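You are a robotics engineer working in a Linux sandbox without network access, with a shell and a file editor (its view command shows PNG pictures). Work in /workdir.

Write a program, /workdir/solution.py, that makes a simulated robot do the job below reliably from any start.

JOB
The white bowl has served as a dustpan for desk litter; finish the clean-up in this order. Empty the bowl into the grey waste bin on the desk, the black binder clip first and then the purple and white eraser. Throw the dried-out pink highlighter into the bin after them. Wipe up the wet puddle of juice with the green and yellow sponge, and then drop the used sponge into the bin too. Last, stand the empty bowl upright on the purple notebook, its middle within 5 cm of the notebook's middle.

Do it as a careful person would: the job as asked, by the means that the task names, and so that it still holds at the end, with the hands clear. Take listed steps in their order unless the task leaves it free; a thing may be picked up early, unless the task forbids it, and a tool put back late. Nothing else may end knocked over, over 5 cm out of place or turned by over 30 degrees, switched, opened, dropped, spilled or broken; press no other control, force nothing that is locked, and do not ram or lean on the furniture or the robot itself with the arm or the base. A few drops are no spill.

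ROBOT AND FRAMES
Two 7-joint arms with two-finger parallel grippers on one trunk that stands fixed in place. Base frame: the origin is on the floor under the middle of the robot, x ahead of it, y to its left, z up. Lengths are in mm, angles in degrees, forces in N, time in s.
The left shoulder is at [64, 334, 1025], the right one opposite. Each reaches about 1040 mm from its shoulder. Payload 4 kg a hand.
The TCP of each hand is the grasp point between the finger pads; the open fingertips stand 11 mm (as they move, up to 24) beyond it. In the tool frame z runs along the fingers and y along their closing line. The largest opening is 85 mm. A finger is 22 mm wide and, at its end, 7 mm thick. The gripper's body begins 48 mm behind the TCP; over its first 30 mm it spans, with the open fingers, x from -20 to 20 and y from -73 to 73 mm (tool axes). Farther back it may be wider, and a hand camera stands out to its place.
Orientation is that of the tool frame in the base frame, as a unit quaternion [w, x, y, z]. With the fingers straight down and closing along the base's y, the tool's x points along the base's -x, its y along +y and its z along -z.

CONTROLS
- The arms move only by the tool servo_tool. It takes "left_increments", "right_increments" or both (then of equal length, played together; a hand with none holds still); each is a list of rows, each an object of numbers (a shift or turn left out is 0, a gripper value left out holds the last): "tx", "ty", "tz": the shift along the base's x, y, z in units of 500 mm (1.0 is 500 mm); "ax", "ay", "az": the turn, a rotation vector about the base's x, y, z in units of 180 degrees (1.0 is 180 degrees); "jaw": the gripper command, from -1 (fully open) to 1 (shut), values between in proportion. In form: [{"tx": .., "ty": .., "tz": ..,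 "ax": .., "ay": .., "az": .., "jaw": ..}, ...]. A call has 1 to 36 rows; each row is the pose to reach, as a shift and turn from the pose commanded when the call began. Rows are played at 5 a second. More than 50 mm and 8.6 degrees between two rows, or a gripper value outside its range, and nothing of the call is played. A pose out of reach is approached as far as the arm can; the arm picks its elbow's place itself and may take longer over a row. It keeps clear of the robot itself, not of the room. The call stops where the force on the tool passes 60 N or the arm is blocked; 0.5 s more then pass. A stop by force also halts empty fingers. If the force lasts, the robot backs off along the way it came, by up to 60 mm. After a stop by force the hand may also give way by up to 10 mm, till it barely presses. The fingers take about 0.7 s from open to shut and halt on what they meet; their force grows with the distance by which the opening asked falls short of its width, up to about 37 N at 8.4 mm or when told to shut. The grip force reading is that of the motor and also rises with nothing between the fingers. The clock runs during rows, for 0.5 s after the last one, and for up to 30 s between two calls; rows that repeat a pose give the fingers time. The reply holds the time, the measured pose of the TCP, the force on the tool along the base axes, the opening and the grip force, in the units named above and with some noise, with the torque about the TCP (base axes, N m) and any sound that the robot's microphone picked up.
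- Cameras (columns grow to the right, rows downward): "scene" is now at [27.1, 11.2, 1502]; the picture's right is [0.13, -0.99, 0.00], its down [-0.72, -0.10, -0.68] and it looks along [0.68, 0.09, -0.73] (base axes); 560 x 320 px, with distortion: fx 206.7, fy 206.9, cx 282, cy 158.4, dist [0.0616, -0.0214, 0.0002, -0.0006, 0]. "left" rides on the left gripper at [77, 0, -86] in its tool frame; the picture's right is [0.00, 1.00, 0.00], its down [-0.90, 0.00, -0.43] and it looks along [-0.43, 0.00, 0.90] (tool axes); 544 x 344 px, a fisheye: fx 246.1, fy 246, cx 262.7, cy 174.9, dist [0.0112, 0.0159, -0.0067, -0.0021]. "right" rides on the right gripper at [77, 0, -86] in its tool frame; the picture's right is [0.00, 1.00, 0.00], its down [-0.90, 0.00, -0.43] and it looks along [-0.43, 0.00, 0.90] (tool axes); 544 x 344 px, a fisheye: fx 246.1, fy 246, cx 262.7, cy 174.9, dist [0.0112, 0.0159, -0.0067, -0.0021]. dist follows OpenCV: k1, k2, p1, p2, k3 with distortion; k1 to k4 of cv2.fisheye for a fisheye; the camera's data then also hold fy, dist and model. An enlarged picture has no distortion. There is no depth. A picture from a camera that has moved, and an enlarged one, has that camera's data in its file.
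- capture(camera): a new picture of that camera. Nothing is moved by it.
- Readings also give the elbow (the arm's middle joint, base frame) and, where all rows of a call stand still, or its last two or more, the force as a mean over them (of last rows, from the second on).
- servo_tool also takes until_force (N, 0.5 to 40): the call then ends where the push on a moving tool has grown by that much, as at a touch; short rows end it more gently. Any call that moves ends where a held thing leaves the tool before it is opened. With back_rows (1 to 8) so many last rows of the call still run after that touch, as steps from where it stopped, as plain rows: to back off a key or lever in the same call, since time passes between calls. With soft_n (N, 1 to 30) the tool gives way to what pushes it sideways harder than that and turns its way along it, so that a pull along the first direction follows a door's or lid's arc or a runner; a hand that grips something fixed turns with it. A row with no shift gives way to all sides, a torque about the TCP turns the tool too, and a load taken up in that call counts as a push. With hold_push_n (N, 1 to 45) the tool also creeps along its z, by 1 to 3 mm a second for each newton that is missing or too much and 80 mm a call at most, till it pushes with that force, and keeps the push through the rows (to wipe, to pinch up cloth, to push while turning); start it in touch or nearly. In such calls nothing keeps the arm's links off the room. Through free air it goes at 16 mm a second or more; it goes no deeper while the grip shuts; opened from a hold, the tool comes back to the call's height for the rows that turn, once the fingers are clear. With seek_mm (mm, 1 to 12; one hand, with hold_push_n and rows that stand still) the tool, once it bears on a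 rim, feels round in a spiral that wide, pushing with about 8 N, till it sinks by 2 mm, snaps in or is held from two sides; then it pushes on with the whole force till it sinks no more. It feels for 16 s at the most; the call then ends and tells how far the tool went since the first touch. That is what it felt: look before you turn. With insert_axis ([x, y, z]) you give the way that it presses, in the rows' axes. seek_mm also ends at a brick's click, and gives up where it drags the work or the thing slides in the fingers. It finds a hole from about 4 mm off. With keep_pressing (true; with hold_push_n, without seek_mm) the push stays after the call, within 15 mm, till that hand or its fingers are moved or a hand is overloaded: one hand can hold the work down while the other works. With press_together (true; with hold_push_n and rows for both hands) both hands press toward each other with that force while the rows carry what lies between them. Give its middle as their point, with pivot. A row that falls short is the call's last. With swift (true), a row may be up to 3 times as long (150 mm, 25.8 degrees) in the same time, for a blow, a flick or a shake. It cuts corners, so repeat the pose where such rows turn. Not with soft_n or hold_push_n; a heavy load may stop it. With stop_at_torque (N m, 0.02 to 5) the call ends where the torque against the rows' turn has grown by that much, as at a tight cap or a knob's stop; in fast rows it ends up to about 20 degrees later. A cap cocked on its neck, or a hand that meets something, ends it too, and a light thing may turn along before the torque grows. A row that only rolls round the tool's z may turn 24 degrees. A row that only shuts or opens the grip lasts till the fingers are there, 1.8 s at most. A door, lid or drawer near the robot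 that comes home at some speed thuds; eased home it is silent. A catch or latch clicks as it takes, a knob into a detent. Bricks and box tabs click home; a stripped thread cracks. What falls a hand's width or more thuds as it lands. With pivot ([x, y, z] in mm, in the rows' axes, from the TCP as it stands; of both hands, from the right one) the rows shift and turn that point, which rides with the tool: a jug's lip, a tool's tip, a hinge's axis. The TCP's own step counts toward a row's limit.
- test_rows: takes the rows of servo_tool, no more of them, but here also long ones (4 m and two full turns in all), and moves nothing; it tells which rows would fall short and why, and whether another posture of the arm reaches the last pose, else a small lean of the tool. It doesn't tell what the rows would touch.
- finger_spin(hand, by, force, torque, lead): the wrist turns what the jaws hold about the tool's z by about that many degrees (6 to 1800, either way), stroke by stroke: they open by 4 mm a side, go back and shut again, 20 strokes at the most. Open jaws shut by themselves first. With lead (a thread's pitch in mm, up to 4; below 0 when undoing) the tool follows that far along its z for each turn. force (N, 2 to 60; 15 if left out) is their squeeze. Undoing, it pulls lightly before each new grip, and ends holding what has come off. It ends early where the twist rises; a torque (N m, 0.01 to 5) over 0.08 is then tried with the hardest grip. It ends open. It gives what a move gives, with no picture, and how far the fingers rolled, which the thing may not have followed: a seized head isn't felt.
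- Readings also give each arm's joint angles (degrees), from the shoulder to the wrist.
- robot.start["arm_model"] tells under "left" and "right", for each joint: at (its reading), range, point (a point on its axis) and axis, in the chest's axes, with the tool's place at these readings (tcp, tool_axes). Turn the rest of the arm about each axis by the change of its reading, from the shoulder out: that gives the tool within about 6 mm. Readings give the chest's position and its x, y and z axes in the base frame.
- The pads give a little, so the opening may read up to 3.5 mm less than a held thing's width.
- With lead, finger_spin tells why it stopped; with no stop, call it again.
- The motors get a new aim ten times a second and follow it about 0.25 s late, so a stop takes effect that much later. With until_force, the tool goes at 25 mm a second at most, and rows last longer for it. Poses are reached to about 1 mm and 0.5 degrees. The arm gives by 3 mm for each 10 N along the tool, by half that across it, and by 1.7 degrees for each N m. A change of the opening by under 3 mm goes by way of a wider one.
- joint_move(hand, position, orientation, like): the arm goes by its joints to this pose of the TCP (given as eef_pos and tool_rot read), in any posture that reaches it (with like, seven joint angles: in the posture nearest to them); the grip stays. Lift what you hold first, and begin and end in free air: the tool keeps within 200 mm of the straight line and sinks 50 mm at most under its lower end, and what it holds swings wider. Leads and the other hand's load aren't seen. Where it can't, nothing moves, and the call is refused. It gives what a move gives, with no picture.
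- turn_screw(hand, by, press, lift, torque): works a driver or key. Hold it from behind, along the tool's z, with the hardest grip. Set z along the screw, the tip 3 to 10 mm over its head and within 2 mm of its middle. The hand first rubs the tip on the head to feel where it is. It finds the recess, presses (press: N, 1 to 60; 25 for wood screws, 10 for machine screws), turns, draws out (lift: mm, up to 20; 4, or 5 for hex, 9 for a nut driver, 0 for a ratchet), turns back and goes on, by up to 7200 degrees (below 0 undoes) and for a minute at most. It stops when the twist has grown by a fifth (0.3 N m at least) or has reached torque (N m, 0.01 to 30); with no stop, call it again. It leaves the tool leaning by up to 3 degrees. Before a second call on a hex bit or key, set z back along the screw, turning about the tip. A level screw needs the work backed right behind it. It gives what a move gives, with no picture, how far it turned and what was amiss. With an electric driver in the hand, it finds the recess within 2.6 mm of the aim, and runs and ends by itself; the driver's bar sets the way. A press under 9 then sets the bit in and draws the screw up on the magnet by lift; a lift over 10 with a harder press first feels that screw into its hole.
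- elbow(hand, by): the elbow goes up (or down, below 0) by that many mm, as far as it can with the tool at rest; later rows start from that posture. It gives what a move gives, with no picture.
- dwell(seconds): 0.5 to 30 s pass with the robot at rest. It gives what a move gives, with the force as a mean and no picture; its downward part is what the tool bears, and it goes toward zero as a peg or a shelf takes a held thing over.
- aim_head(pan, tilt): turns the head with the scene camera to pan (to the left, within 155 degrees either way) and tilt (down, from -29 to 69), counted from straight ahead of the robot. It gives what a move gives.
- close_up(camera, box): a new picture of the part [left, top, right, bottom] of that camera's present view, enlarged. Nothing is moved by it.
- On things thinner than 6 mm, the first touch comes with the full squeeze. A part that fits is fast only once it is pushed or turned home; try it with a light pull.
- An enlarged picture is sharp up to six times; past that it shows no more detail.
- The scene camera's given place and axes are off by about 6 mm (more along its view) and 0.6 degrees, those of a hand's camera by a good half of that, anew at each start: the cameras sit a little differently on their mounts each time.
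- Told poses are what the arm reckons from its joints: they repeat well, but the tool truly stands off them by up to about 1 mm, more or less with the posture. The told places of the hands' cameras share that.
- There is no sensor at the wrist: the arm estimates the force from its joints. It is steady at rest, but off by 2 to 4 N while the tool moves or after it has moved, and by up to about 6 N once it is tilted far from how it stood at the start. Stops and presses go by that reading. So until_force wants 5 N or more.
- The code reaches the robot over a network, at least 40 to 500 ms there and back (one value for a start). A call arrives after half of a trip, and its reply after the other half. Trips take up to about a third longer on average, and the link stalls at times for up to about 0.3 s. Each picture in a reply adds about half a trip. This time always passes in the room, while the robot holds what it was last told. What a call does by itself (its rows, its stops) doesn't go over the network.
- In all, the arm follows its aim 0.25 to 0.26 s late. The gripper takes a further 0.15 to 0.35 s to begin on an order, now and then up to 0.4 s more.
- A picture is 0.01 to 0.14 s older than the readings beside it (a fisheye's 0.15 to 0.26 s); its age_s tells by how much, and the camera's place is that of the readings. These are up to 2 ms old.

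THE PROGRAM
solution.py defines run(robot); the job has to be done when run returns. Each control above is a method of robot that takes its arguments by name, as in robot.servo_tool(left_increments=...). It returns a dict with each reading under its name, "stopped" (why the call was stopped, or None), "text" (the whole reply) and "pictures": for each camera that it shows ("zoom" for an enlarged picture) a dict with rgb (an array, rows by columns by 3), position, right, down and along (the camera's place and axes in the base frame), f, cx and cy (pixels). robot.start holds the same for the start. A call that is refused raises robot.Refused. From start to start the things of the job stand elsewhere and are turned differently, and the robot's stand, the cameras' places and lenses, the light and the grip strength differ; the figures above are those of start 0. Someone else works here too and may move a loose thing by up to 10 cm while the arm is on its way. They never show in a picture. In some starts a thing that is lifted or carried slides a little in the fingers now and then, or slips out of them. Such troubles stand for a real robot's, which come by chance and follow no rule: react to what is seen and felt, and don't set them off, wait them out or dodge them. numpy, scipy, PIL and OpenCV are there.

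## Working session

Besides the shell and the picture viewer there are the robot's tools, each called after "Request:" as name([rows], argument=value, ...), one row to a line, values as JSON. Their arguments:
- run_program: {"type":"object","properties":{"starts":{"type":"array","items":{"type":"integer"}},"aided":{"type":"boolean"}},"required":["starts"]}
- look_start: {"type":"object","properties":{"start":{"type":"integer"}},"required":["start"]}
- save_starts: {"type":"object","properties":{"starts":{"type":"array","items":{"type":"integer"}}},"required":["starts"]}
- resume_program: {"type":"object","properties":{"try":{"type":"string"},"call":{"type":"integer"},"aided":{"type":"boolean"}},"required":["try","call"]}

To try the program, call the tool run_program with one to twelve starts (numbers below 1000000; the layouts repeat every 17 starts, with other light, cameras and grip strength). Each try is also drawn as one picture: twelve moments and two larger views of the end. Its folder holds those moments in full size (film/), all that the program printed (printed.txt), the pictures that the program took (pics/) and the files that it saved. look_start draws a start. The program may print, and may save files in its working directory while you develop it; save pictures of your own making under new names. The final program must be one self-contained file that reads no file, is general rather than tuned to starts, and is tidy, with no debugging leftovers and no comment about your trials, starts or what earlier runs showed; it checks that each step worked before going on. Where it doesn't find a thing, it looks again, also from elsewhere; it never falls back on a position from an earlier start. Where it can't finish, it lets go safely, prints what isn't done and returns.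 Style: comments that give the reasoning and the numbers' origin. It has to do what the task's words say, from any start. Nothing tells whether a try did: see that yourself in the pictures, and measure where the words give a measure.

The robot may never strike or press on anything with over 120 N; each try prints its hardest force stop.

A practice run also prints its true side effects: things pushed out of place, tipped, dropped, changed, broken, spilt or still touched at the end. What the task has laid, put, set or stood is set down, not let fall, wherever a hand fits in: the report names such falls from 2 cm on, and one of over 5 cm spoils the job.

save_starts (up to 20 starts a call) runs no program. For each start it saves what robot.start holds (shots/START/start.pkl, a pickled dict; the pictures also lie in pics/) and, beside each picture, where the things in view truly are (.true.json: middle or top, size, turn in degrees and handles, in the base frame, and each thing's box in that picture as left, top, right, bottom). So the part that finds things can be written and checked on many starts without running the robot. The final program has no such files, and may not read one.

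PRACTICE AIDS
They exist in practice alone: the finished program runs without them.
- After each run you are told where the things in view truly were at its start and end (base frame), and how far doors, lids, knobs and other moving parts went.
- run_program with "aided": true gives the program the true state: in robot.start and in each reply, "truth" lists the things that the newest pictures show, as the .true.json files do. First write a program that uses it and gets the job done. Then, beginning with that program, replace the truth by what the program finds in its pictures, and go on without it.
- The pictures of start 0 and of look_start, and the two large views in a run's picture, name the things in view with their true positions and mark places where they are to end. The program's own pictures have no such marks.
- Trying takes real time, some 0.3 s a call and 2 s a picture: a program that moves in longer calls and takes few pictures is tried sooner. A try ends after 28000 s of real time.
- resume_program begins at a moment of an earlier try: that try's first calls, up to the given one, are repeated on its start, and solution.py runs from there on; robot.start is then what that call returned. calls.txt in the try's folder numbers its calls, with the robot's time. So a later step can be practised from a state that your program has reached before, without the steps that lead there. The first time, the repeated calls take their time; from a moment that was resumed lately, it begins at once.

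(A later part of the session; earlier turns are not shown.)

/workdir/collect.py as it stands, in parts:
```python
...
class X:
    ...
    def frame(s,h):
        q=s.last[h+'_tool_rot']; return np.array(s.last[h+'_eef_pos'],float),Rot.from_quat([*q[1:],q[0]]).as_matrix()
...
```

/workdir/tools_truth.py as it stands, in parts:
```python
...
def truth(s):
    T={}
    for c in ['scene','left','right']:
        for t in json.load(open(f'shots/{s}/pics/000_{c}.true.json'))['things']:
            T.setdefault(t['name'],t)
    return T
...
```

View /workdir/view/a.png

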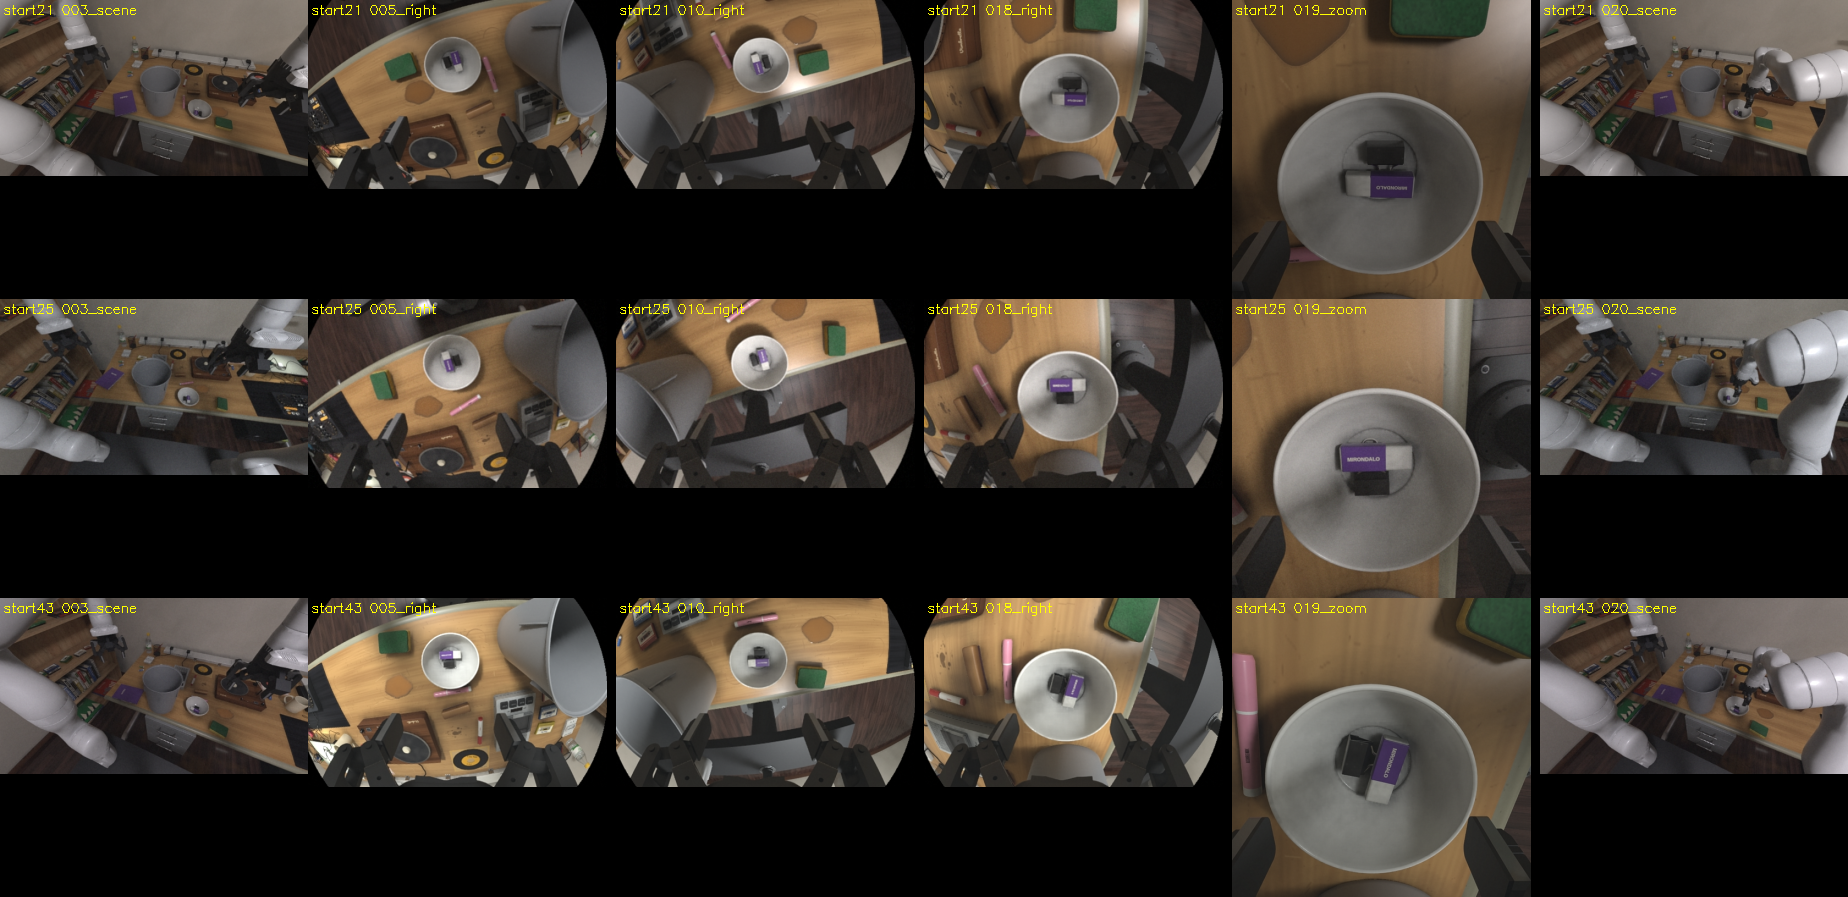

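```bash
cd /workdir; cat > src/00_head.py <<'E'
"""Desk clean-up: bowl contents, highlighter and sponge into the bin, puddle wiped, bowl on the notebook.

Lengths are in mm and angles in degrees, in the base frame. A hand pose is the vector
[x, y, z, yaw, lean_x, lean_y]: the TCP, the turn about the vertical (0: hand camera on the
robot's side) and how far the wrist leans away from the vertical towards x and y.
"""
import itertools
from collections import namedtuple

import cv2
import numpy as np
from scipy import ndimage, optimize
from scipy.spatial.transform import Rotation

# Sizes of the furniture and of the things of the job, as measured on them.
DESK_Z = 750.0
BIN_TOP, BIN_RADIUS, BIN_FOOT_RADIUS = DESK_Z + 270.0, 120.0, 95.0
BOWL_HEIGHT, BOWL_RADIUS = 68.0, 75.0
# The bowl's wall as (radius, height) pairs, read off its silhouette; the wall is 4 mm thick.
BOWL_OUTSIDE = np.array([(34, 0), (39, 8), (51, 18), (61, 30), (68, 42), (73, 55), (75, 68)], float)
BOWL_INSIDE = np.array([(0, 8), (30, 8), (37, 12), (48, 21), (57.5, 32), (64, 43), (69, 55), (71, 68)], float)
NOTEBOOK_SIZE = (210.0, 155.0, 13.0)
SPONGE_SIZE = (90.0, 60.0, 32.0)
HIGHLIGHTER_SIZE = (122.0, 17.0, 17.0)
SLEEVE_SIZE = (40.0, 22.0, 12.0)        # the purple part of the 62 mm eraser
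CLIP_SIZE = (32.0, 20.0, 17.0)          # the black body, without the wire handles
# The part of the desk's plane that is searched (x from, x to, y from, y to): what the arms can reach.
WORK_AREA = (280.0, 880.0, -800.0, 760.0)
UP = np.array([0.0, 0.0, 1.0])


class NotDone(Exception):
    """A step could not be done or could not be confirmed."""


def heading(vector):
    return float(np.degrees(np.arctan2(vector[1], vector[0])))


def direction(angle):
    return np.array([np.cos(np.radians(angle)), np.sin(np.radians(angle))])


def wrap(angle, period=360.0):
    return (angle + period / 2) % period - period / 2


def distance(a, b):
    """Distance seen from above."""
    return float(np.hypot(a[0] - b[0], a[1] - b[1]))


def square(centre, half):
    return centre[0] - half, centre[0] + half, centre[1] - half, centre[1] + half


def circle(centre, radius, z, count=48):
    return np.c_[centre[:2] + radius * direction(np.arange(count) * 360.0 / count).T, np.full(count, z)]

E
cat > src/10_picture.py <<'E'

# ---------------------------------------------------------------- pictures

class Picture:
    """A picture with its camera model and its colours relative to the desk's wood."""

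    def __init__(self, data, mount_error=np.zeros(6)):
        self.data = data
        self.rgb = data['rgb']
        self.correct(mount_error)
        self.colour = self._relative_colour()

    def correct(self, mount_error):
        """Apply the camera's shift (mm) and turn (degrees) on its mount, both in its own axes."""
        axes = np.column_stack([self.data[key] for key in ('right', 'down', 'along')])
        self.position = self.data['position'] + axes @ mount_error[:3]
        self.axes = axes @ Rotation.from_rotvec(mount_error[3:], degrees=True).as_matrix()

    def _relative_colour(self):
        """Channels: log(red/green), log(green/blue) and log brightness, each minus the wood's value.

        Ratios do not change in shadows, and the wood takes out the exposure and the colour cast,
        which differ from picture to picture. Wood is the commonest bright, warm colour in view.
        """
        logs = np.log(cv2.GaussianBlur(self.rgb.astype(np.float32), (0, 0), 0.8) + 4)
        colour = np.dstack([logs[..., 0] - logs[..., 1], logs[..., 1] - logs[..., 2], logs.mean(axis=2)])
        pixels = colour[::2, ::2].reshape(-1, 3)
        counts, reds, yellows = np.histogram2d(pixels[:, 0], pixels[:, 1], bins=(50, 30),
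                                               range=((0.05, 0.55), (0.18, 0.78)), weights=np.exp(2 * pixels[:, 2]))
        i, j = np.unravel_index(ndimage.gaussian_filter(counts, 1.5).argmax(), counts.shape)
        wood = pixels[(abs(pixels[:, 0] - reds[i] - 0.005) < 0.04) & (abs(pixels[:, 1] - yellows[j] - 0.01) < 0.07)]
        return colour - (np.median(wood, axis=0) if len(wood) else 0)

    def project(self, points):
        """Columns, rows and a mask of the points that fall inside the picture."""
        x, y, z = np.moveaxis((np.asarray(points, float) - self.position) @ self.axes, -1, 0)
        k = self.data.get('dist')
        if self.data.get('model') == 'fisheye':
            r = np.hypot(x, y) + 1e-9
            t = np.arctan2(r, z)
            scale = t * (1 + t**2 * (k[0] + t**2 * (k[1] + t**2 * (k[2] + t**2 * k[3])))) / r
            a, b, inside = x * scale, y * scale, t < 1.04       # the image circle ends at about 60 degrees
        else:
            inside = z > 0.4 * np.hypot(x, y)
            a, b = x / np.where(inside, z, 1e9), y / np.where(inside, z, 1e9)
            if k is not None:
                r2 = a * a + b * b
                scale = 1 + r2 * (k[0] + r2 * (k[1] + r2 * k[4]))
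                inside = inside & (r2 < 3)                      # beyond the corners the polynomial folds back
                a, b = (a * scale + 2 * k[2] * a * b + k[3] * (r2 + 2 * a * a),
                        b * scale + 2 * k[3] * a * b + k[2] * (r2 + 2 * b * b))
        u = self.data['f'] * a + self.data['cx']
        v = self.data.get('fy', self.data['f']) * b + self.data['cy']
        rows, columns = self.rgb.shape[:2]
        return u, v, inside & (u >= 0) & (v >= 0) & (u <= columns - 1) & (v <= rows - 1)

    def sample(self, points, image=None):
        """The colours (or another image's values) at a 2-D array of points, and which of them are in view."""
        u, v, inside = self.project(points)
        image = self.colour if image is None else image
        return cv2.remap(image, u.astype(np.float32), v.astype(np.float32), cv2.INTER_LINEAR), inside

    def onto(self, point, z):
        """Where the line of sight through a point meets the height z."""
        ray = point - self.position
        return self.position + ray * ((z - self.position[2]) / ray[..., 2])[..., None]


def grid(box, z, step):
    x, y = np.meshgrid(np.arange(box[0], box[1], step), np.arange(box[2], box[3], step), indexing='ij')
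    return np.dstack([x, y, np.full(x.shape, float(z))])


class TopView:
    """A picture redrawn on a level plane, where things of that height have their true shape and size."""

    def __init__(self, picture, box, z, step):
        self.step = step
        self.points = grid(box, z, step)
        self.colour, self.seen = picture.sample(self.points)
        self.red, self.yellow, self.light = np.moveaxis(self.colour, -1, 0)

    def disc(self, radius):
        size = 2 * max(1, round(radius / self.step)) + 1
        return cv2.getStructuringElement(cv2.MORPH_ELLIPSE, (size, size))

    def grown(self, mask, by):
        return cv2.dilate(mask.astype(np.uint8), self.disc(by)) > 0

    def blobs(self, mask, bridge, trim, least_area):
        """Connected patches, after bridging gaps (print, glints) and trimming off thin parts (wires, noise)."""
        mask = cv2.morphologyEx((mask & self.seen).astype(np.uint8), cv2.MORPH_OPEN, np.ones((2, 2), np.uint8),
                                anchor=(0, 0)) if False else (mask & self.seen).astype(np.uint8)
        mask = cv2.morphologyEx(cv2.medianBlur(mask, 3), cv2.MORPH_CLOSE, self.disc(bridge))
        mask = cv2.morphologyEx(mask, cv2.MORPH_OPEN, self.disc(trim))
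        count, labels, stats, _ = cv2.connectedComponentsWithStats(mask)
        for label in range(1, count):
            area = stats[label, cv2.CC_STAT_AREA] * self.step**2
            if area >= least_area:
                patch = labels == label
                points = self.points[patch][:, :2]
                centre, (a, b), angle = cv2.minAreaRect(points.astype(np.float32))
                yield Blob(np.array(centre), angle if a >= b else angle + 90, max(a, b) + self.step,
                           min(a, b) + self.step, area, points, patch)


Blob = namedtuple('Blob', 'centre angle length width area points mask')

E
cat > dev.py <<'E'
import glob,pickle,json,numpy as np,cv2
def lib():
    import types; m=types.ModuleType('sol')
    src=''.join(open(f).read() for f in sorted(glob.glob('/workdir/src/*.py')))
    open('/tmp/sol_dev.py','w').write(src)
    exec(compile(src,'/tmp/sol_dev.py','exec'),m.__dict__); return m
def starts():
    from tools_truth import truth
    for d in sorted(glob.glob('shots/*'),key=lambda s:int(s.split('/')[1])):
        s=int(d.split('/')[1]); yield s,pickle.load(open(d+'/start.pkl','rb')),truth(s)
def collected():
    for f in sorted(glob.glob('runs/007_*/data.pkl')):
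        yield f.split('/')[1][9:],[e for e in pickle.load(open(f,'rb')) if e[0]!='log']
E
cat > t2.py <<'E'
from dev import *
S=lib()
from collections import defaultdict
st=defaultdict(list)
def probe(cam,data,T):
    p=S.Picture(data)
    def at(name,P):
        c,ok=p.sample(np.array(P,float)[None,None]+np.array([[(i,j,0) for i in(-2,0,2)] for j in (-2,0,2)]))
        if ok.all(): st[name,cam].append(np.median(c.reshape(-1,3),0))
    g=lambda n:np.array(T[n]['centre'],float)
    ax=lambda n:(np.r_[S.direction(T[n]['yaw']),0],np.r_[S.direction(T[n]['yaw']+90),0])
    at('sponge',g('sponge')+[0,0,16]); at('hl',g('highlighter')+[0,0,4]); at('note',g('notebook')+[0,0,7])
    ex,ey=ax('binder clip'); at('clip',g('binder clip')-17*ey+[0,0,3])
    at('bowl',g('cereal bowl')+[45,0,-14]); at('bin',g('waste bin')+[0,0,135])
    ex,ey=ax('eraser'); at('er+',g('eraser')+ex*22+[0,0,6]); at('er-',g('eraser')-ex*20+[0,0,6])
for s,s0,T in starts():
    for c in ('scene','right'): probe(c,s0['pictures'][c],T)
    probe('left',s0['pictures']['left'],T)
for s,D in collected():
    for tag,c,p,fr,T in D: probe(c+'2',p,T)
np.set_printoptions(precision=2,suppress=True)
for k in sorted(st):
    if k[1] in('scene','right','right2') or k==('note','left'):
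        a=np.array(st[k]); print(k,len(a),*[np.percentile(a[:,i],[5,50,95]) for i in range(3)])
E
python3 t2.py
```

```text
('bin', 'right') 17 [-0.27 -0.26 -0.25] [-0.43 -0.42 -0.4 ] [-0.47 -0.17  0.08]
('bin', 'right2') 7 [-0.27 -0.26 -0.2 ] [-0.41 -0.4  -0.33] [-1.05 -0.43 -0.17]
('bin', 'scene') 17 [-0.27 -0.26 -0.25] [-0.42 -0.41 -0.4 ] [-0.24 -0.04  0.08]
('bowl', 'right') 17 [-0.25 -0.24 -0.24] [-0.38 -0.37 -0.36] [0.34 0.44 0.6 ]
('bowl', 'right2') 36 [-0.25 -0.24 -0.23] [-0.38 -0.37 -0.34] [0.05 0.47 0.67]
('bowl', 'scene') 17 [-0.24 -0.24 -0.19] [-0.49 -0.37 -0.35] [0.29 0.51 0.68]
('clip', 'right') 17 [-0.23 -0.22 -0.21] [-0.39 -0.36 -0.34] [-0.96 -0.84 -0.53]
('clip', 'right2') 36 [-0.25 -0.23 -0.21] [-0.4  -0.37 -0.34] [-0.95 -0.74 -0.49]
('clip', 'scene') 17 [-0.25 -0.22 -0.16] [-0.53 -0.36 -0.34] [-0.88 -0.68 -0.01]
('er+', 'right') 17 [-0.24 -0.24 -0.23] [-0.37 -0.36 -0.35] [0.16 0.46 0.67]
('er+', 'right2') 36 [-0.25 -0.24 -0.23] [-0.37 -0.35 -0.33] [0.3  0.56 0.68]
('er+', 'scene') 17 [-0.24 -0.23 -0.17] [-0.48 -0.36 -0.35] [0.01 0.39 0.63]
('er-', 'right') 17 [-0.1  -0.05 -0.  ] [-0.83 -0.74 -0.65] [-0.17 -0.06  0.17]
('er-', 'right2') 36 [-0.13 -0.07  0.08] [-0.97 -0.71 -0.58] [-0.3   0.04  0.36]
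('er-', 'scene') 17 [-0.19 -0.12 -0.03] [-0.78 -0.61 -0.46] [-0.3  -0.02  0.24]
('hl', 'right') 17 [-0.09  0.11  0.12] [-0.48 -0.42 -0.16] [-0.09  0.06  0.47]
('hl', 'right2') 32 [-0.22  0.12  0.15] [-0.5  -0.47 -0.35] [-0.49  0.14  0.55]
('hl', 'scene') 17 [-0.23  0.05  0.1 ] [-0.43 -0.36 -0.1 ] [-0.1   0.17  0.49]
('note', 'left') 17 [0.02 0.04 0.07] [-0.93 -0.91 -0.88] [-0.34 -0.26 -0.18]
('note', 'right') 17 [-0.27 -0.25  0.06] [-0.92 -0.42 -0.38] [-0.64 -0.34 -0.21]
('note', 'right2') 12 [-0.28 -0.25 -0.18] [-0.42 -0.39 -0.3 ] [-1.27 -0.4   0.03]
('note', 'scene') 17 [0.01 0.03 0.04] [-0.9  -0.87 -0.84] [-0.39 -0.27 -0.18]
('sponge', 'right') 17 [-0.72 -0.69 -0.65] [-0.08 -0.05 -0.03] [-0.72 -0.37 -0.3 ]
('sponge', 'right2') 22 [-0.74 -0.7  -0.62] [-0.1  -0.04 -0.02] [-0.63 -0.38 -0.18]
('sponge', 'scene') 17 [-0.67 -0.63 -0.58] [-0.11 -0.09 -0.06] [-0.65 -0.3  -0.19]
```

Request:
save_starts(starts=[100,101,102,103,104,105,106,107,108,109,110,111,112,113,114,115,116,117,118,119])

```text
shots/100: start.pkl, pics/000_scene.true.json, pics/000_right.true.json, pics/000_left.true.json
shots/101: start.pkl, pics/000_scene.true.json, pics/000_right.true.json, pics/000_left.true.json
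shots/102: start.pkl, pics/000_scene.true.json, pics/000_right.true.json, pics/000_left.true.json
shots/103: start.pkl, pics/000_scene.true.json, pics/000_right.true.json, pics/000_left.true.json
shots/104: start.pkl, pics/000_scene.true.json, pics/000_right.true.json, pics/000_left.true.json
shots/105: start.pkl, pics/000_scene.true.json, pics/000_right.true.json, pics/000_left.true.json
shots/106: start.pkl, pics/000_scene.true.json, pics/000_right.true.json, pics/000_left.true.json
shots/107: start.pkl, pics/000_scene.true.json, pics/000_right.true.json, pics/000_left.true.json
shots/108: start.pkl, pics/000_scene.true.json, pics/000_right.true.json, pics/000_left.true.json
shots/109: start.pkl, pics/000_scene.true.json, pics/000_right.true.json, pics/000_left.true.json
shots/110: start.pkl, pics/000_scene.true.json, pics/000_right.true.json, pics/000_left.true.json
shots/111: start.pkl, pics/000_scene.true.json, pics/000_right.true.json, pics/000_left.true.json
shots/112: start.pkl, pics/000_scene.true.json, pics/000_right.true.json, pics/000_left.true.json
shots/113: start.pkl, pics/000_scene.true.json, pics/000_right.true.json, pics/000_left.true.json
shots/114: start.pkl, pics/000_scene.true.json, pics/000_right.true.json, pics/000_left.true.json
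shots/115: start.pkl, pics/000_scene.true.json, pics/000_right.true.json, pics/000_left.true.json
shots/116: start.pkl, pics/000_scene.true.json, pics/000_right.true.json, pics/000_left.true.json
shots/117: start.pkl, pics/000_scene.true.json, pics/000_right.true.json, pics/000_left.true.json
shots/118: start.pkl, pics/000_scene.true.json, pics/000_right.true.json, pics/000_left.true.json
shots/119: start.pkl, pics/000_scene.true.json, pics/000_right.true.json, pics/000_left.true.json
```

```bash
cd /workdir; python3 - <<'E'
s=open('src/10_picture.py').read()
a=s.index("        mask = cv2.morphologyEx((mask & self.seen)"); b=s.index("        mask = cv2.morphologyEx(mask, cv2.MORPH_OPEN, self.disc(trim))")
s=s[:a]+"""        mask = cv2.medianBlur((mask & self.seen).astype(np.uint8), 3)
        mask = cv2.morphologyEx(mask, cv2.MORPH_CLOSE, self.disc(bridge))
"""+s[b:]
open('src/10_picture.py','w').write(s)
E
cat > src/20_find.py <<'E'

# ---------------------------------------------------------------- finding things
# Colours as (red, yellow) relative to the wood: grey and white (-0.25, -0.39), purple (0, -0.8),
# pink (0.12, -0.45), green (-0.68, -0.05), juice (0.13, 0.13). The limits lie about half way
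# between a colour and what surrounds it, so that blur does not move an outline.

def is_wood(c):
    return (abs(c[..., 0]) < 0.07) & (abs(c[..., 1]) < 0.16) & (c[..., 2] > -1.1)


def is_grey(c):
    return (abs(c[..., 0] + 0.24) < 0.09) & (abs(c[..., 1] + 0.39) < 0.14)


def is_purple(c):
    return (c[..., 1] < -0.56) & (c[..., 0] > -0.19) & (c[..., 0] < 0.25)


def is_pink(c):
    return (c[..., 0] > -0.03) & (c[..., 1] < -0.23) & (c[..., 1] > -0.68) & (c[..., 0] - c[..., 1] > 0.26)


def is_green(c):
    return (c[..., 0] < -0.38) & (c[..., 1] > -0.28)


def is_yellow(c):
    return (c[..., 1] > 0.22) & (c[..., 0] < 0.03)


def find_ring(picture, box, z, radius, least_light):
    """The middle of a level rim of known radius with a grey or white inside (bin, bowl), or None.

    Every edge votes for the middles that it is a tangent to, so a partly hidden rim is still found.
    """
    step = radius / 50
    view = TopView(picture, (box[0] - radius, box[1] + radius, box[2] - radius, box[3] + radius), z, step)
    blue = cv2.GaussianBlur(view.light - view.red / 3 - 2 * view.yellow / 3, (0, 0), 1.0)
    slope = cv2.Sobel(blue, cv2.CV_32F, 0, 1) + 1j * cv2.Sobel(blue, cv2.CV_32F, 1, 0)
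    edges = slope**2 / (abs(slope)**2 + 0.15**2) * ~view.grown(~view.seen, 3 * step)    # faint and strong edges count alike
    i, j = np.mgrid[-54:55, -54:55]
    ring = np.exp(-(np.hypot(i, j) - 49.5)**2 / 2) * np.exp(-2j * np.arctan2(j, i))
    ring /= abs(ring).sum()
    inner = (np.hypot(i, j) < 46) & (np.hypot(i, j) > 28)

    def correlate(image, kernel):
        return cv2.filter2D(image.astype(np.float32), -1, kernel.astype(np.float32), borderType=cv2.BORDER_CONSTANT)

    votes = correlate(edges.real, ring.real) - correlate(edges.imag, ring.imag)
    filled = correlate(is_grey(view.colour) & view.seen & (view.light > least_light), inner / inner.sum())
    score = np.where(filled > 0.6, votes, 0)
    best = np.unravel_index(score.argmax(), score.shape)
    if score[best] < 0.36:          # true rims gather 0.45 or more of the possible votes, other outlines under 0.3
        return None
    near = (np.hypot(*(np.indices(score.shape) - np.reshape(best, (2, 1, 1)))) < 3) & (score > 0.8 * score[best])
    return np.average(view.points[near][:, :2], axis=0, weights=score[near] - 0.8 * score[best])


def find_bin(picture, box=WORK_AREA):
    return find_ring(picture, box, BIN_TOP - 2, BIN_RADIUS - 1, least_light=-2.0)


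def rim_points(picture, centre, z):
    """Points on the bowl's outer edge: where the white falls off most steeply along each radius."""
    radii = np.arange(BOWL_RADIUS - 6, BOWL_RADIUS + 7, 0.25)
    spokes = direction(np.arange(0, 360, 4)).T
    flat = centre + spokes[:, None] * radii[:, None]
    blue, seen = picture.sample(np.dstack([flat, np.full(flat.shape[:2], z)]), picture.rgb[..., 2].astype(np.float32))
    fall = -ndimage.gaussian_filter1d(blue, 3, axis=1, order=1, mode='nearest')
    weight = np.maximum(fall - 0.6 * fall.max(axis=1, keepdims=True), 0) + 1e-9
    edge = weight @ radii / weight.sum(axis=1)
    clear = seen.all(axis=1) & (fall.max(axis=1) > 0.5 * np.median(fall.max(axis=1)))
    return np.c_[centre + spokes * edge[:, None], np.full(len(edge), z)][clear]


def find_bowl(picture, box=WORK_AREA, stands_on=DESK_Z):
    """The middle of the upright bowl and the points of its rim, or None."""
    z = stands_on + BOWL_HEIGHT - 2         # the rounded rim is widest 2 mm below its top
    centre = find_ring(picture, box, z, BOWL_RADIUS, least_light=-0.25)
    if centre is None:
        return None
    points = rim_points(picture, centre, z)
    if len(points) < 25:
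        return None
    fit = optimize.least_squares(lambda c: np.linalg.norm(points[:, :2] - c[:2], axis=1) - c[2],
                                 [*centre, BOWL_RADIUS], loss='cauchy', f_scale=0.5)
    return fit.x[:2], points[abs(fit.fun) < 1.5]


def fit_mount_error(sightings):
    """How the hand camera really sits, from (picture, rim points) of the bowl seen from several sides.

    The bowl stays where it is while the hand turns, so whatever it seems to move is the camera's
    error. Returns the error and the misfit (mm) of the worst picture, large if the bowl was moved.
    """
    rays = [(points - picture.position) @ picture.axes for picture, points in sightings]
    given = [np.column_stack([picture.data[key] for key in ('right', 'down', 'along')]) for picture, _ in sightings]
    z = sightings[0][1][0, 2]

    def misfits(x):
        turn = Rotation.from_rotvec(x[3:6], degrees=True).as_matrix()
        for (picture, _), ray, axes in zip(sightings, rays, given):
            eye, way = picture.data['position'] + axes @ x[:3], ray @ (axes @ turn).T
            yield np.linalg.norm(eye[:2] + way[:, :2] * (z - eye[2]) / way[:, 2:] - x[6:8], axis=1) - x[8]

    def residuals(x):
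        # A picture's points share the 0.4 mm or so by which the arm's pose is off, so together they weigh as
        # a few. The last terms keep the result near what the mount allows (2.5 mm, 0.25 degrees an axis).
        return np.concatenate([m * np.sqrt(3 / len(m)) / 0.4 for m in misfits(x)]
                              + [x[:3] / 2.5, x[3:6] / 0.25, [(x[8] - BOWL_RADIUS) / 0.4]])

    x = optimize.least_squares(residuals, [0] * 6 + [*sightings[-1][1][:, :2].mean(axis=0), BOWL_RADIUS]).x
    return x[:6], max(np.sqrt(np.mean(m**2)) for m in misfits(x))


def best_match(blobs, length, width, slack):
    """The patch whose outline is nearest to length x width, if within a factor of slack and filled out."""
    def misfit(blob):
        return max(abs(np.log(blob.length / length)), abs(np.log(blob.width / width)))
    fitting = [blob for blob in blobs if misfit(blob) < np.log(slack) and blob.area > 0.5 * blob.length * blob.width]
    return min(fitting, key=misfit, default=None)


def step_for(box):
    """Fine steps for a look at one thing, coarse ones for a search of the desk."""
    return 0.5 if box[1] - box[0] < 250 else 1.5


def find_notebook(picture, box=WORK_AREA):
    view = TopView(picture, box, DESK_Z + NOTEBOOK_SIZE[2], 2.0)
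    return best_match(view.blobs(is_purple(view.colour), 12, 6, 9000), *NOTEBOOK_SIZE[:2], slack=1.2)


def find_highlighter(picture, box=WORK_AREA):
    view = TopView(picture, box, DESK_Z + HIGHLIGHTER_SIZE[2] / 2, step_for(box))
    pink = is_pink(view.colour) & (view.light > -0.55)      # the floor has a like hue, but is dark
    return best_match(view.blobs(pink, 6, 3, 700), 114, HIGHLIGHTER_SIZE[1], slack=1.55)    # 8 mm of it are white


def find_sponge(picture, box=WORK_AREA):
    """The sponge's green top; failing that, its whole outline, as when it has fallen over."""
    view = TopView(picture, box, DESK_Z + SPONGE_SIZE[2], step_for(box))
    return best_match(view.blobs(is_green(view.colour), 4, 3, 2500), *SPONGE_SIZE[:2], slack=1.2)


def find_eraser(picture, box=WORK_AREA, z=DESK_Z + 12):
    view = TopView(picture, box, z, step_for(box))
    return best_match(view.blobs(is_purple(view.colour), 4, 2, 250), SLEEVE_SIZE[0], 20, slack=1.7)


def find_clip(picture, box=WORK_AREA, z=DESK_Z + 12):
    """The clip's body: a small colourless patch, much darker than the bowl or the wood all round it."""
    view = TopView(picture, box, z, step_for(box))
    around = cv2.morphologyEx(view.light, cv2.MORPH_CLOSE, cv2.getStructuringElement(
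        cv2.MORPH_RECT, (2 * round(28 / view.step) + 1,) * 2))
    darkest = cv2.erode(cv2.blur(view.light, (3, 3)), np.ones((2 * round(8 / view.step) + 1,) * 2, np.uint8))
    dark = (view.light < around - 0.6) & (view.light < darkest + 0.45 * (around - darkest)) & is_grey(view.colour)
    free = []
    for blob in view.blobs(dark, 1.5, 3, 180):
        border = view.grown(blob.mask, 14) & ~view.grown(blob.mask, 6)
        ground = is_wood(view.colour) | is_purple(view.colour) | (view.light > around - 0.6)
        if np.mean(ground[border] & view.seen[border]) > 0.75:
            free.append(blob)
    return best_match(free, CLIP_SIZE[0], CLIP_SIZE[1], slack=1.75)

E
cat > t3.py <<'E'
from dev import *
import time
S=lib(); np.set_printoptions(precision=1,suppress=True,linewidth=200)
from collections import defaultdict
E=defaultdict(list)
def tgt(T,n):
    c=np.array(T[n]['centre'][:2],float)
    if n=='binder clip': c=c-16.5*S.direction(T[n]['yaw']+90)
    if n=='eraser': c=c-10*S.direction(T[n]['yaw'])
    return c
F={'waste bin':S.find_bin,'cereal bowl':S.find_bowl,'notebook':S.find_notebook,'highlighter':S.find_highlighter,'sponge':S.find_sponge,'eraser':S.find_eraser,'binder clip':S.find_clip}
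tm=defaultdict(float)
def test(s,cam,data,T):
    p=S.Picture(data)
    for n,f in F.items():
        t=time.time(); r=f(p); tm[n]+=time.time()-t
        c=None if r is None else r.centre if hasattr(r,'centre') else r[0] if isinstance(r,tuple) else r
        E[n,cam].append((s,np.nan if c is None else S.distance(c,tgt(T,n))))
for s,s0,T in starts():
    for c in ('scene','right','left'): test(s,c,s0['pictures'][c],T)
for s,D in collected():
    for tag,c,p,fr,T in D: test(s,c+'_'+tag[:4],p,T)
for k in sorted(E):
    e=np.array([x[1] for x in E[k]]); ok=e<25
    print(k,len(e),'found',ok.sum(),'max err',e[ok].max().round(1) if ok.any() else '','WRONG',[(s,int(x)) for s,x in E[k] if x>=25][:6])
print({k:round(v,1) for k,v in tm.items()})
E
python3 t3.py
```

```text
('binder clip', 'left') 37 found 11 max err 12.0 WRONG [(0, 287), (1, 859), (2, 393), (3, 516), (4, 251), (8, 527)]
('binder clip', 'left_park') 6 found 0 max err  WRONG [('18', 570), ('21', 526), ('25', 375), ('28', 277), ('40', 274), ('43', 571)]
('binder clip', 'right') 37 found 14 max err 12.5 WRONG [(0, 494), (1, 451), (2, 371), (4, 609), (6, 658), (10, 648)]
('binder clip', 'right_near') 12 found 6 max err 7.8 WRONG [('21', 455), ('21', 141), ('25', 552), ('28', 536), ('43', 47), ('43', 144)]
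('binder clip', 'right_spin') 24 found 8 max err 7.9 WRONG [('18', 124), ('21', 683), ('21', 392), ('25', 339), ('25', 105), ('25', 310)]
('binder clip', 'scene') 37 found 13 max err 16.1 WRONG [(0, 751), (1, 587), (3, 752), (4, 300), (5, 749), (8, 681)]
('binder clip', 'scene_scen') 12 found 4 max err 18.9 WRONG [('18', 577), ('18', 277), ('21', 321), ('25', 273), ('28', 445), ('28', 445)]
('cereal bowl', 'left') 37 found 37 max err 10.4 WRONG []
('cereal bowl', 'left_park') 6 found 0 max err  WRONG []
('cereal bowl', 'right') 37 found 37 max err 12.9 WRONG []
('cereal bowl', 'right_near') 12 found 12 max err 5.8 WRONG []
('cereal bowl', 'right_spin') 24 found 24 max err 9.5 WRONG []
('cereal bowl', 'scene') 37 found 37 max err 23.5 WRONG []
('cereal bowl', 'scene_scen') 12 found 12 max err 15.3 WRONG []
('eraser', 'left') 37 found 34 max err 16.0 WRONG []
('eraser', 'left_park') 6 found 1 max err 19.7 WRONG []
('eraser', 'right') 37 found 32 max err 15.1 WRONG [(12, 650), (109, 566), (114, 649)]
('eraser', 'right_near') 12 found 12 max err 9.1 WRONG []
('eraser', 'right_spin') 24 found 24 max err 9.7 WRONG []
('eraser', 'scene') 37 found 29 max err 23.6 WRONG [(0, 27)]
('eraser', 'scene_scen') 12 found 8 max err 15.1 WRONG []
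('highlighter', 'left') 37 found 22 max err 23.3 WRONG [(3, 31), (114, 618)]
('highlighter', 'left_park') 6 found 0 max err  WRONG []
('highlighter', 'right') 37 found 22 max err 16.7 WRONG [(2, 612), (9, 662), (15, 686), (100, 686), (104, 597), (108, 687)]
('highlighter', 'right_near') 12 found 4 max err 9.6 WRONG []
('highlighter', 'right_spin') 24 found 23 max err 14.2 WRONG []
('highlighter', 'scene') 37 found 14 max err 19.4 WRONG [(12, 684), (107, 549), (110, 778), (111, 451), (113, 615), (114, 705)]
('highlighter', 'scene_scen') 12 found 4 max err 15.4 WRONG [('28', 634), ('28', 634), ('43', 465), ('43', 465)]
('notebook', 'left') 37 found 35 max err 17.5 WRONG [(115, 25)]
('notebook', 'left_park') 6 found 6 max err 9.9 WRONG []
('notebook', 'right') 37 found 9 max err 22.1 WRONG []
('notebook', 'right_near') 12 found 0 max err  WRONG []
('notebook', 'right_spin') 24 found 0 max err  WRONG []
('notebook', 'scene') 37 found 37 max err 23.8 WRONG []
('notebook', 'scene_scen') 12 found 12 max err 20.8 WRONG []
('sponge', 'left') 37 found 37 max err 20.8 WRONG []
('sponge', 'left_park') 6 found 0 max err  WRONG []
('sponge', 'right') 37 found 34 max err 23.3 WRONG []
('sponge', 'right_near') 12 found 2 max err 6.1 WRONG []
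('sponge', 'right_spin') 24 found 19 max err 14.7 WRONG []
('sponge', 'scene') 37 found 33 max err 20.6 WRONG [(0, 25), (2, 26), (101, 30), (118, 26)]
('sponge', 'scene_scen') 12 found 11 max err 20.2 WRONG [('18', 1186)]
('waste bin', 'left') 37 found 37 max err 9.6 WRONG []
('waste bin', 'left_park') 6 found 4 max err 10.9 WRONG []
('waste bin', 'right') 37 found 25 max err 11.8 WRONG []
('waste bin', 'right_near') 12 found 0 max err  WRONG []
('waste bin', 'right_spin') 24 found 0 max err  WRONG []
('waste bin', 'scene') 37 found 37 max err 22.7 WRONG []
('waste bin', 'scene_scen') 12 found 12 max err 17.6 WRONG []
{'waste bin': 6.5, 'cereal bowl': 17.6, 'notebook': 1.8, 'highlighter': 3.3, 'sponge': 3.3, 'eraser': 3.3, 'binder clip': 9.3}
```

```bash
cd /workdir; cat > t4.py <<'E'
from dev import *
S=lib(); np.set_printoptions(precision=1,suppress=True,linewidth=200)
def loc(T,n,c):
    d=c-np.array(T[n]['centre'][:2]); return np.array([d@S.direction(T[n]['yaw']),d@S.direction(T[n]['yaw']+90)])
ims=[]
for s,D in collected():
    T=D[-1][4]; b=np.array(T['cereal bowl']['centre'][:2])
    P=[S.Picture(p) for tag,c,p,fr,_ in D if c=='right']
    sig=[(p,S.find_bowl(p,S.square(b,40))[1]) for p in P]
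    for use in ([0,1,2,3],[0,1,2,3,4]):
        e,m=S.fit_mount_error([sig[i] for i in use])
        Q=[S.Picture(p.data,e) for p in P]
        print(s,e[:3],(e[3:]*10),'misfit %.2f'%m,'bowl err',*[S.find_bowl(q,S.square(b,40))[0]-b for q in Q])
    for q in Q[-2:]:
        c=S.find_clip(q,S.square(b,60),767); r=S.find_eraser(q,S.square(b,60),772)
        print('    clip',None if c is None else (loc(T,'binder clip',c.centre),round(S.wrap(c.angle-T['binder clip']['yaw'],180)),round(c.length),round(c.width)),
          'eraser',None if r is None else (loc(T,'eraser',r.centre),round(S.wrap(r.angle-T['eraser']['yaw'],180)),round(r.length),round(r.width)))
    h=[S.find_highlighter(q) for q in Q[:4]]; print('    hl',*[loc(T,'highlighter',x.centre) for x in h if x], '| sponge',*[x.centre-T['sponge']['centre'][:2] for x in map(S.find_sponge,Q[:4]) if x])
    pts=S.grid(S.square(b,50),767,.5); im=Q[-1].sample(pts,Q[-1].rgb)[0][...,::-1].copy()
    im=(255*(im/255.)**.7).astype('u1')
    for bl in (c,r):
        if bl is not None: cv2.drawContours(im,cv2.findContours(bl.mask[20:-20,20:-20].astype('u1'),0,1)[0],-1,(0,255,0))
    ims.append(cv2.resize(im,None,fx=1.5,fy=1.5))
cv2.imwrite('view/a.png',np.hstack(ims))
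E
python3 t4.py | sed -e 's/array//g'
```

```text
18 [ 1.1 -1.7  3.2] [0.7 0.8 0.3] misfit 0.28 bowl err [0.2 1. ] [0.1 1.1] [-0.1  0.9] [0.1 0.8] [-0.4  1.8] [-0.5  2.1]
18 [ 0.3 -2.4  4.5] [0.  1.9 1. ] misfit 0.32 bowl err [0.2 1. ] [0.1 1.1] [-0.   0.9] [0.1 0.8] [-0.   1.1] [-0.1  1.4]
    clip (([ -3.4, -16.3]), -2, 37, 23) eraser (([-12. ,  -1.6]), 0, 39, 28)
    clip (([ -3.4, -16.3]), -1, 38, 24) eraser (([-11.6,  -1.8]), 0, 39, 26)
    hl [3.2 0.2] [2.5 0.2] [3.2 1. ] | sponge [-3.  3.] [-0.1  4.2] [-1.8  1.2]
21 [-0.8 -0.1 -0.2] [ 0.1 -0.4 -0.1] misfit 0.32 bowl err [-0.4 -0.3] [-0.3 -0.5] [-0.3 -0.5] [-0.2 -0.5] [-0.2 -0.6] [-0.1 -0.3]
21 [-0.6  0.3  0. ] [ 0.7 -0.6 -0.3] misfit 0.32 bowl err [-0.4 -0.3] [-0.3 -0.5] [-0.3 -0.5] [-0.2 -0.5] [-0.3 -0.5] [-0.2 -0.1]
    clip (([  3.4, -15.4]), 1, 40, 24) eraser (([-11. ,  -1.6]), -1, 39, 28)
    clip (([  2.5, -14.2]), 0, 40, 30) eraser (([-11. ,  -0.9]), 1, 38, 27)
    hl [3.9 0.2] [4.6 0.7] [4.8 1.2] [1.8 1.4] | sponge [1.  2.2] [1.8 3.8] [1.9 1.8] [1.5 9.8]
25 [1.7 1.8 0.9] [-1.2  1.2  0.3] misfit 0.40 bowl err [ 0.1 -0.1] [-0.1  0.1] [ 0.1 -0. ] [-0.2 -0. ] [-0.6 -0. ] [-0.9  0.3]
25 [0.8 1.6 0.1] [-1.8  2.4  1.2] misfit 0.39 bowl err [ 0.1 -0.1] [-0.1  0.1] [ 0.1 -0. ] [-0.2 -0.1] [-0.2  0. ] [-0.4  0.3]
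    clip (([ -3.2, -15.3]), 0, 36, 23) eraser (([-10.8,  -0.9]), 2, 39, 28)
    clip (([ -3.4, -15.4]), 1, 39, 24) eraser (([-10.3,  -0.8]), 0, 39, 26)
    hl [ 5.9 -0.5] [5.9 0.4] [-1.  -0.1] [ 5.1 -0.5] | sponge [0.7 4.1] [1.7 4.5] [2.4 2.8]
28 [0.6 1.3 0.2] [-1.   0.4  0.1] misfit 0.40 bowl err [-0.5 -0. ] [-0.4 -0.3] [-0.2 -0. ] [-0.4 -0.2] [-0.5  0.2] [-0.7  0.7]
28 [0.5 0.5 0.1] [-2.1  0.6  0.2] misfit 0.40 bowl err [-0.6 -0. ] [-0.4 -0.3] [-0.2 -0. ] [-0.4 -0.2] [-0.4 -0.1] [-0.6  0.4]
    clip (([  3.2, -15.2]), 1, 39, 24) eraser (([-10.8,  -1. ]), -2, 39, 27)
    clip (([  2.3, -12.6]), 3, 41, 30) eraser (([-11.3,  -0.4]), -1, 39, 27)
    hl [ 6.2 -0.6] [ 5.9 -0.7] [ 5.8 -1. ] [ 5.9 -1.6] | sponge [-0.5  3.7] [1.6 4.6] [1.9 2.5]
40 [-1.1  4.   0.7] [-2.7 -0.6 -0.1] misfit 0.33 bowl err [-0.4 -0.2] [-0.8  0.1] [-0.6 -0.4] [-0.6 -0.2] [-1.2  0.2] [-1.4  0.3]
40 [-1.9  3.3  0.6] [-3.7  0.5  0.7] misfit 0.34 bowl err [-0.4 -0.2] [-0.9  0.1] [-0.6 -0.4] [-0.6 -0.2] [-0.7 -0.1] [-1.   0.1]
    clip (([  2.9, -13.1]), 1, 39, 30) eraser (([-10.8,   0.5]), 0, 39, 28)
    clip (([-33.7,  12.9]), -89, 26, 14) eraser (([-11. ,   1.1]), -2, 39, 26)
    hl [5.2 1.9] [ 5.3 -0.7] [3.7 1. ] [4.4 1.4] | sponge [-1.3  6.4] [-1.7  5.2] [-0.3  4.1]
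43 [4.5 2.8 3.7] [-2.2  2.9  0.7] misfit 0.33 bowl err [-0.5 -1.2] [-0.4 -1.1] [-0.7 -1.4] [-0.3 -1.2] [-1.2  0.5] [-1.4  0.8]
43 [3.8 0.8 5.5] [-4.5  3.8  1.5] misfit 0.36 bowl err [-0.6 -1.3] [-0.5 -1. ] [-0.6 -1.4] [-0.2 -1.3] [-0.7 -0.9] [-0.9 -0.6]
    clip None eraser (([-10.4,  -0.1]), -1, 39, 25)
    clip None eraser (([-9.9,  0.9]), -1, 39, 24)
    hl [ 6.  -1.5] [ 6.  -0.8] [6. 0.] [ 5.2 -0.8] | sponge [0.3 1.4] [1.3 2.6] [1.8 0.6]
```

View /workdir/view/a.png

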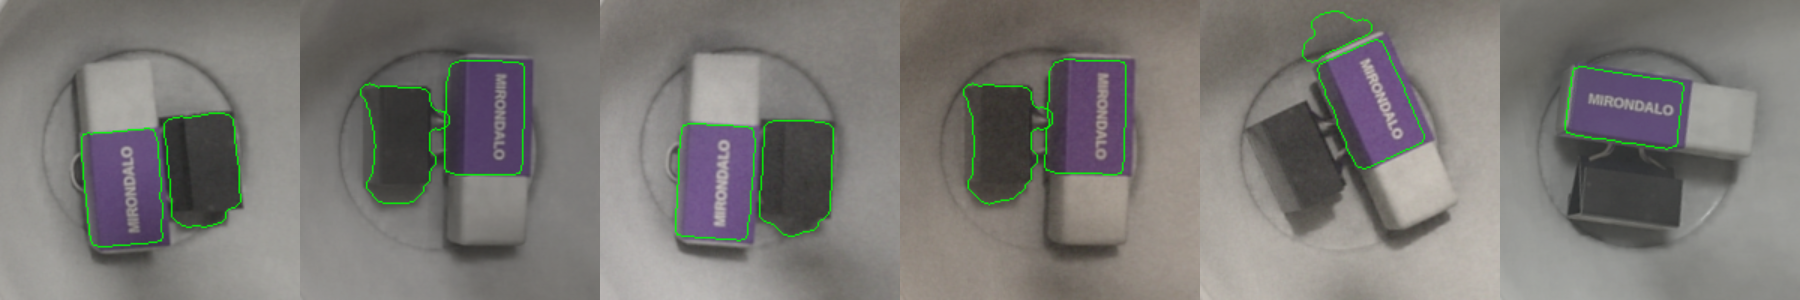

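```bash
cd /workdir; python3 - <<'E'
s=open('src/20_find.py').read()
a=s.index("def find_clip(")
s=s[:a]+'''def dark_spots(picture, box, z):
    """Colourless spots of about the clip's size that are much darker than all round them, darkest first."""
    view = TopView(picture, (box[0] - 40, box[1] + 40, box[2] - 40, box[3] + 40), z, 1.5)
    light = np.where(is_purple(view.colour) | ~view.seen, 0.0, view.light).astype(np.float32)
    core = cv2.blur(light, (9, 9))
    # The surround is judged by its darkest eighth, which rules out the edges and ends of large dark things.
    reach = np.round(direction(np.arange(0, 360, 15)).T * 30 / view.step).astype(int)
    around = np.sort([np.roll(core, shift, axis=(0, 1)) for shift in reach], axis=0)[3]
    grey = cv2.blur((is_grey(view.colour) & view.seen).astype(np.float32), (7, 7))
    contrast = np.where(grey > 0.6, around - core, 0)
    peaks = (contrast > 0.25) & (contrast == ndimage.maximum_filter(contrast, 15))
    spots = view.points[peaks][np.argsort(-contrast[peaks])][:, :2]
    return [s for s in spots if box[0] <= s[0] <= box[1] and box[2] <= s[1] <= box[3]]


def fit_clip(picture, spot, z):
    """The clip's wedge-shaped body near a dark spot, or None.

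    Its shadow is nearly as dark as it is, so a threshold would make it too long. An outline of the
    known size is matched instead: only in the true place does it have an edge on all sides.
    """
    view = TopView(picture, square(spot, 42), z, 0.5)
    light = np.where(is_purple(view.colour), view.light + 0.5, view.light).astype(np.float32)
    half = np.array(CLIP_SIZE) / 2
    corners = np.array([(s, *end) for s in (-1, 1) for end in ((-1, -1), (-1, 1), (1, 0))]) * half
    middle, size = np.r_[spot, z], 109
    best = (0.0, None, None, None)
    for angle in range(0, 360, 3):
        outline = picture.onto(middle + Rotation.from_euler('z', angle, degrees=True).apply(corners), z) - middle
        shape = np.zeros((size, size), np.uint8)
        hull = cv2.convexHull(np.round((outline[:, 1::-1] / view.step + size // 2) * 16).astype(np.int32))
        cv2.fillConvexPoly(shape, hull, 1, shift=4)
        outside = cv2.dilate(shape, view.disc(2)) - shape
        inside = shape - cv2.erode(shape, view.disc(2))
        kernel = outside / outside.sum() - 0.6 * inside / inside.sum() - 0.4 * shape / shape.sum()
        contrast = cv2.matchTemplate(light, kernel.astype(np.float32), cv2.TM_CCORR)
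        i, j = np.unravel_index(contrast.argmax(), contrast.shape)
        if contrast[i, j] > best[0]:
            best = (contrast[i, j], view.points[i + size // 2, j + size // 2, :2], angle, shape)
    contrast, centre, angle, shape = best
    if contrast < 0.2:
        return None
    return Blob(centre, angle, CLIP_SIZE[0], CLIP_SIZE[1], contrast, None, None)

'''
open('src/20_find.py','w').write(s)
E
cat > t4.py <<'E'
from dev import *
import time
S=lib(); np.set_printoptions(precision=1,suppress=True,linewidth=200)
def loc(T,n,c):
    d=c-np.array(T[n]['centre'][:2]); return np.array([d@S.direction(T[n]['yaw']),d@S.direction(T[n]['yaw']+90)])
ims=[]
for s,D in collected():
    T=D[-1][4]; b=np.array(T['cereal bowl']['centre'][:2])
    P=[S.Picture(p) for tag,c,p,fr,_ in D if c=='right']
    sig=[(p,S.find_bowl(p,S.square(b,40))[1]) for p in P]
    e,m=S.fit_mount_error(sig[:5])
    Q=[S.Picture(p.data,e) for p in P]
    print(s)
    for q in Q:
        sp=S.dark_spots(q,S.square(b,60),767); t=time.time()
        c=S.fit_clip(q,sp[0],766.5) if sp else None
        print('    clip',len(sp),None if c is None else (loc(T,'binder clip',c.centre),round(S.wrap(c.angle-T['binder clip']['yaw'],360)),round(float(c.area),2)),round(time.time()-t,2),len(S.dark_spots(q,S.WORK_AREA,760)))
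E
python3 t4.py | sed -e 's/array//g'
```

```text
18
    clip 1 (([ -0.6, -15.5]), 0, 0.45) 0.13 5
    clip 1 (([ -2.7, -15.8]), 0, 0.38) 0.13 4
    clip 1 (([ -2.8, -12.3]), 0, 0.47) 0.13 9
    clip 1 (([ -0.8, -12.5]), -3, 0.53) 0.12 8
    clip 1 (([ -1.4, -18. ]), -180, 0.63) 0.12 7
    clip 1 (([ -0.9, -18. ]), -180, 0.74) 0.13 4
21
    clip 1 (([ -0.5, -12. ]), 6, 0.46) 0.13 14
    clip 1 (([  0.5, -12. ]), -3, 0.49) 0.13 2
    clip 1 (([  1.5, -14. ]), 0, 0.37) 0.13 10
    clip 1 (([  0.5, -14. ]), 0, 0.37) 0.13 10
    clip 2 (([  0.5, -15.5]), 0, 0.41) 0.13 4
    clip 2 (([  0. , -15.5]), 0, 0.43) 0.13 4
25
    clip 1 (([ -0.9, -11.6]), 177, 0.41) 0.13 13
    clip 1 (([ -0.3, -12.5]), -180, 0.33) 0.13 6
    clip 1 (([ -3.9, -12.2]), 6, 0.39) 0.13 8
    clip 1 (([ -0.3, -12.5]), -3, 0.52) 0.13 10
    clip 1 (([ -0.6, -17.1]), -180, 0.58) 0.13 4
    clip 1 (([ -0.1, -17. ]), -180, 0.63) 0.12 3
28
    clip 1 (([ -0.5, -12. ]), 6, 0.44) 0.13 13
    clip 1 (([  0.5, -14. ]), 177, 0.45) 0.13 4
    clip 1 (([  8. , -13.5]), -177, 0.36) 0.12 8
    clip 1 (([  0.5, -14. ]), 0, 0.36) 0.12 10
    clip 1 (([  0. , -15.5]), 0, 0.42) 0.12 4
    clip 2 (([  0., -15.]), 0, 0.43) 0.13 4
40
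    clip 1 (([ -0.8, -11.9]), 4, 0.48) 0.12 12
    clip 1 (([  1.4, -10.7]), -8, 0.41) 0.12 5
    clip 1 (([  1. , -13.9]), -2, 0.3) 0.13 10
    clip 1 (([ -0.5, -13.6]), -2, 0.39) 0.13 10
    clip 1 (([ -0.1, -15. ]), -2, 0.39) 0.12 7
    clip 1 (([ -0.7, -18.6]), 178, 0.45) 0.12 3
43
    clip 2 (([ -1.2, -10.7]), 4, 0.34) 0.13 19
    clip 1 (([  6.9, -15.3]), -86, 0.34) 0.13 7
    clip 1 (([  4. , -16.1]), 91, 0.33) 0.13 7
    clip 2 (([ -1.7, -10.8]), -2, 0.4) 0.13 7
    clip 2 (([ -9.2, -15.2]), 85, 0.44) 0.13 4
    clip 1 (([ -8.8, -14.2]), 85, 0.41) 0.13 3
```

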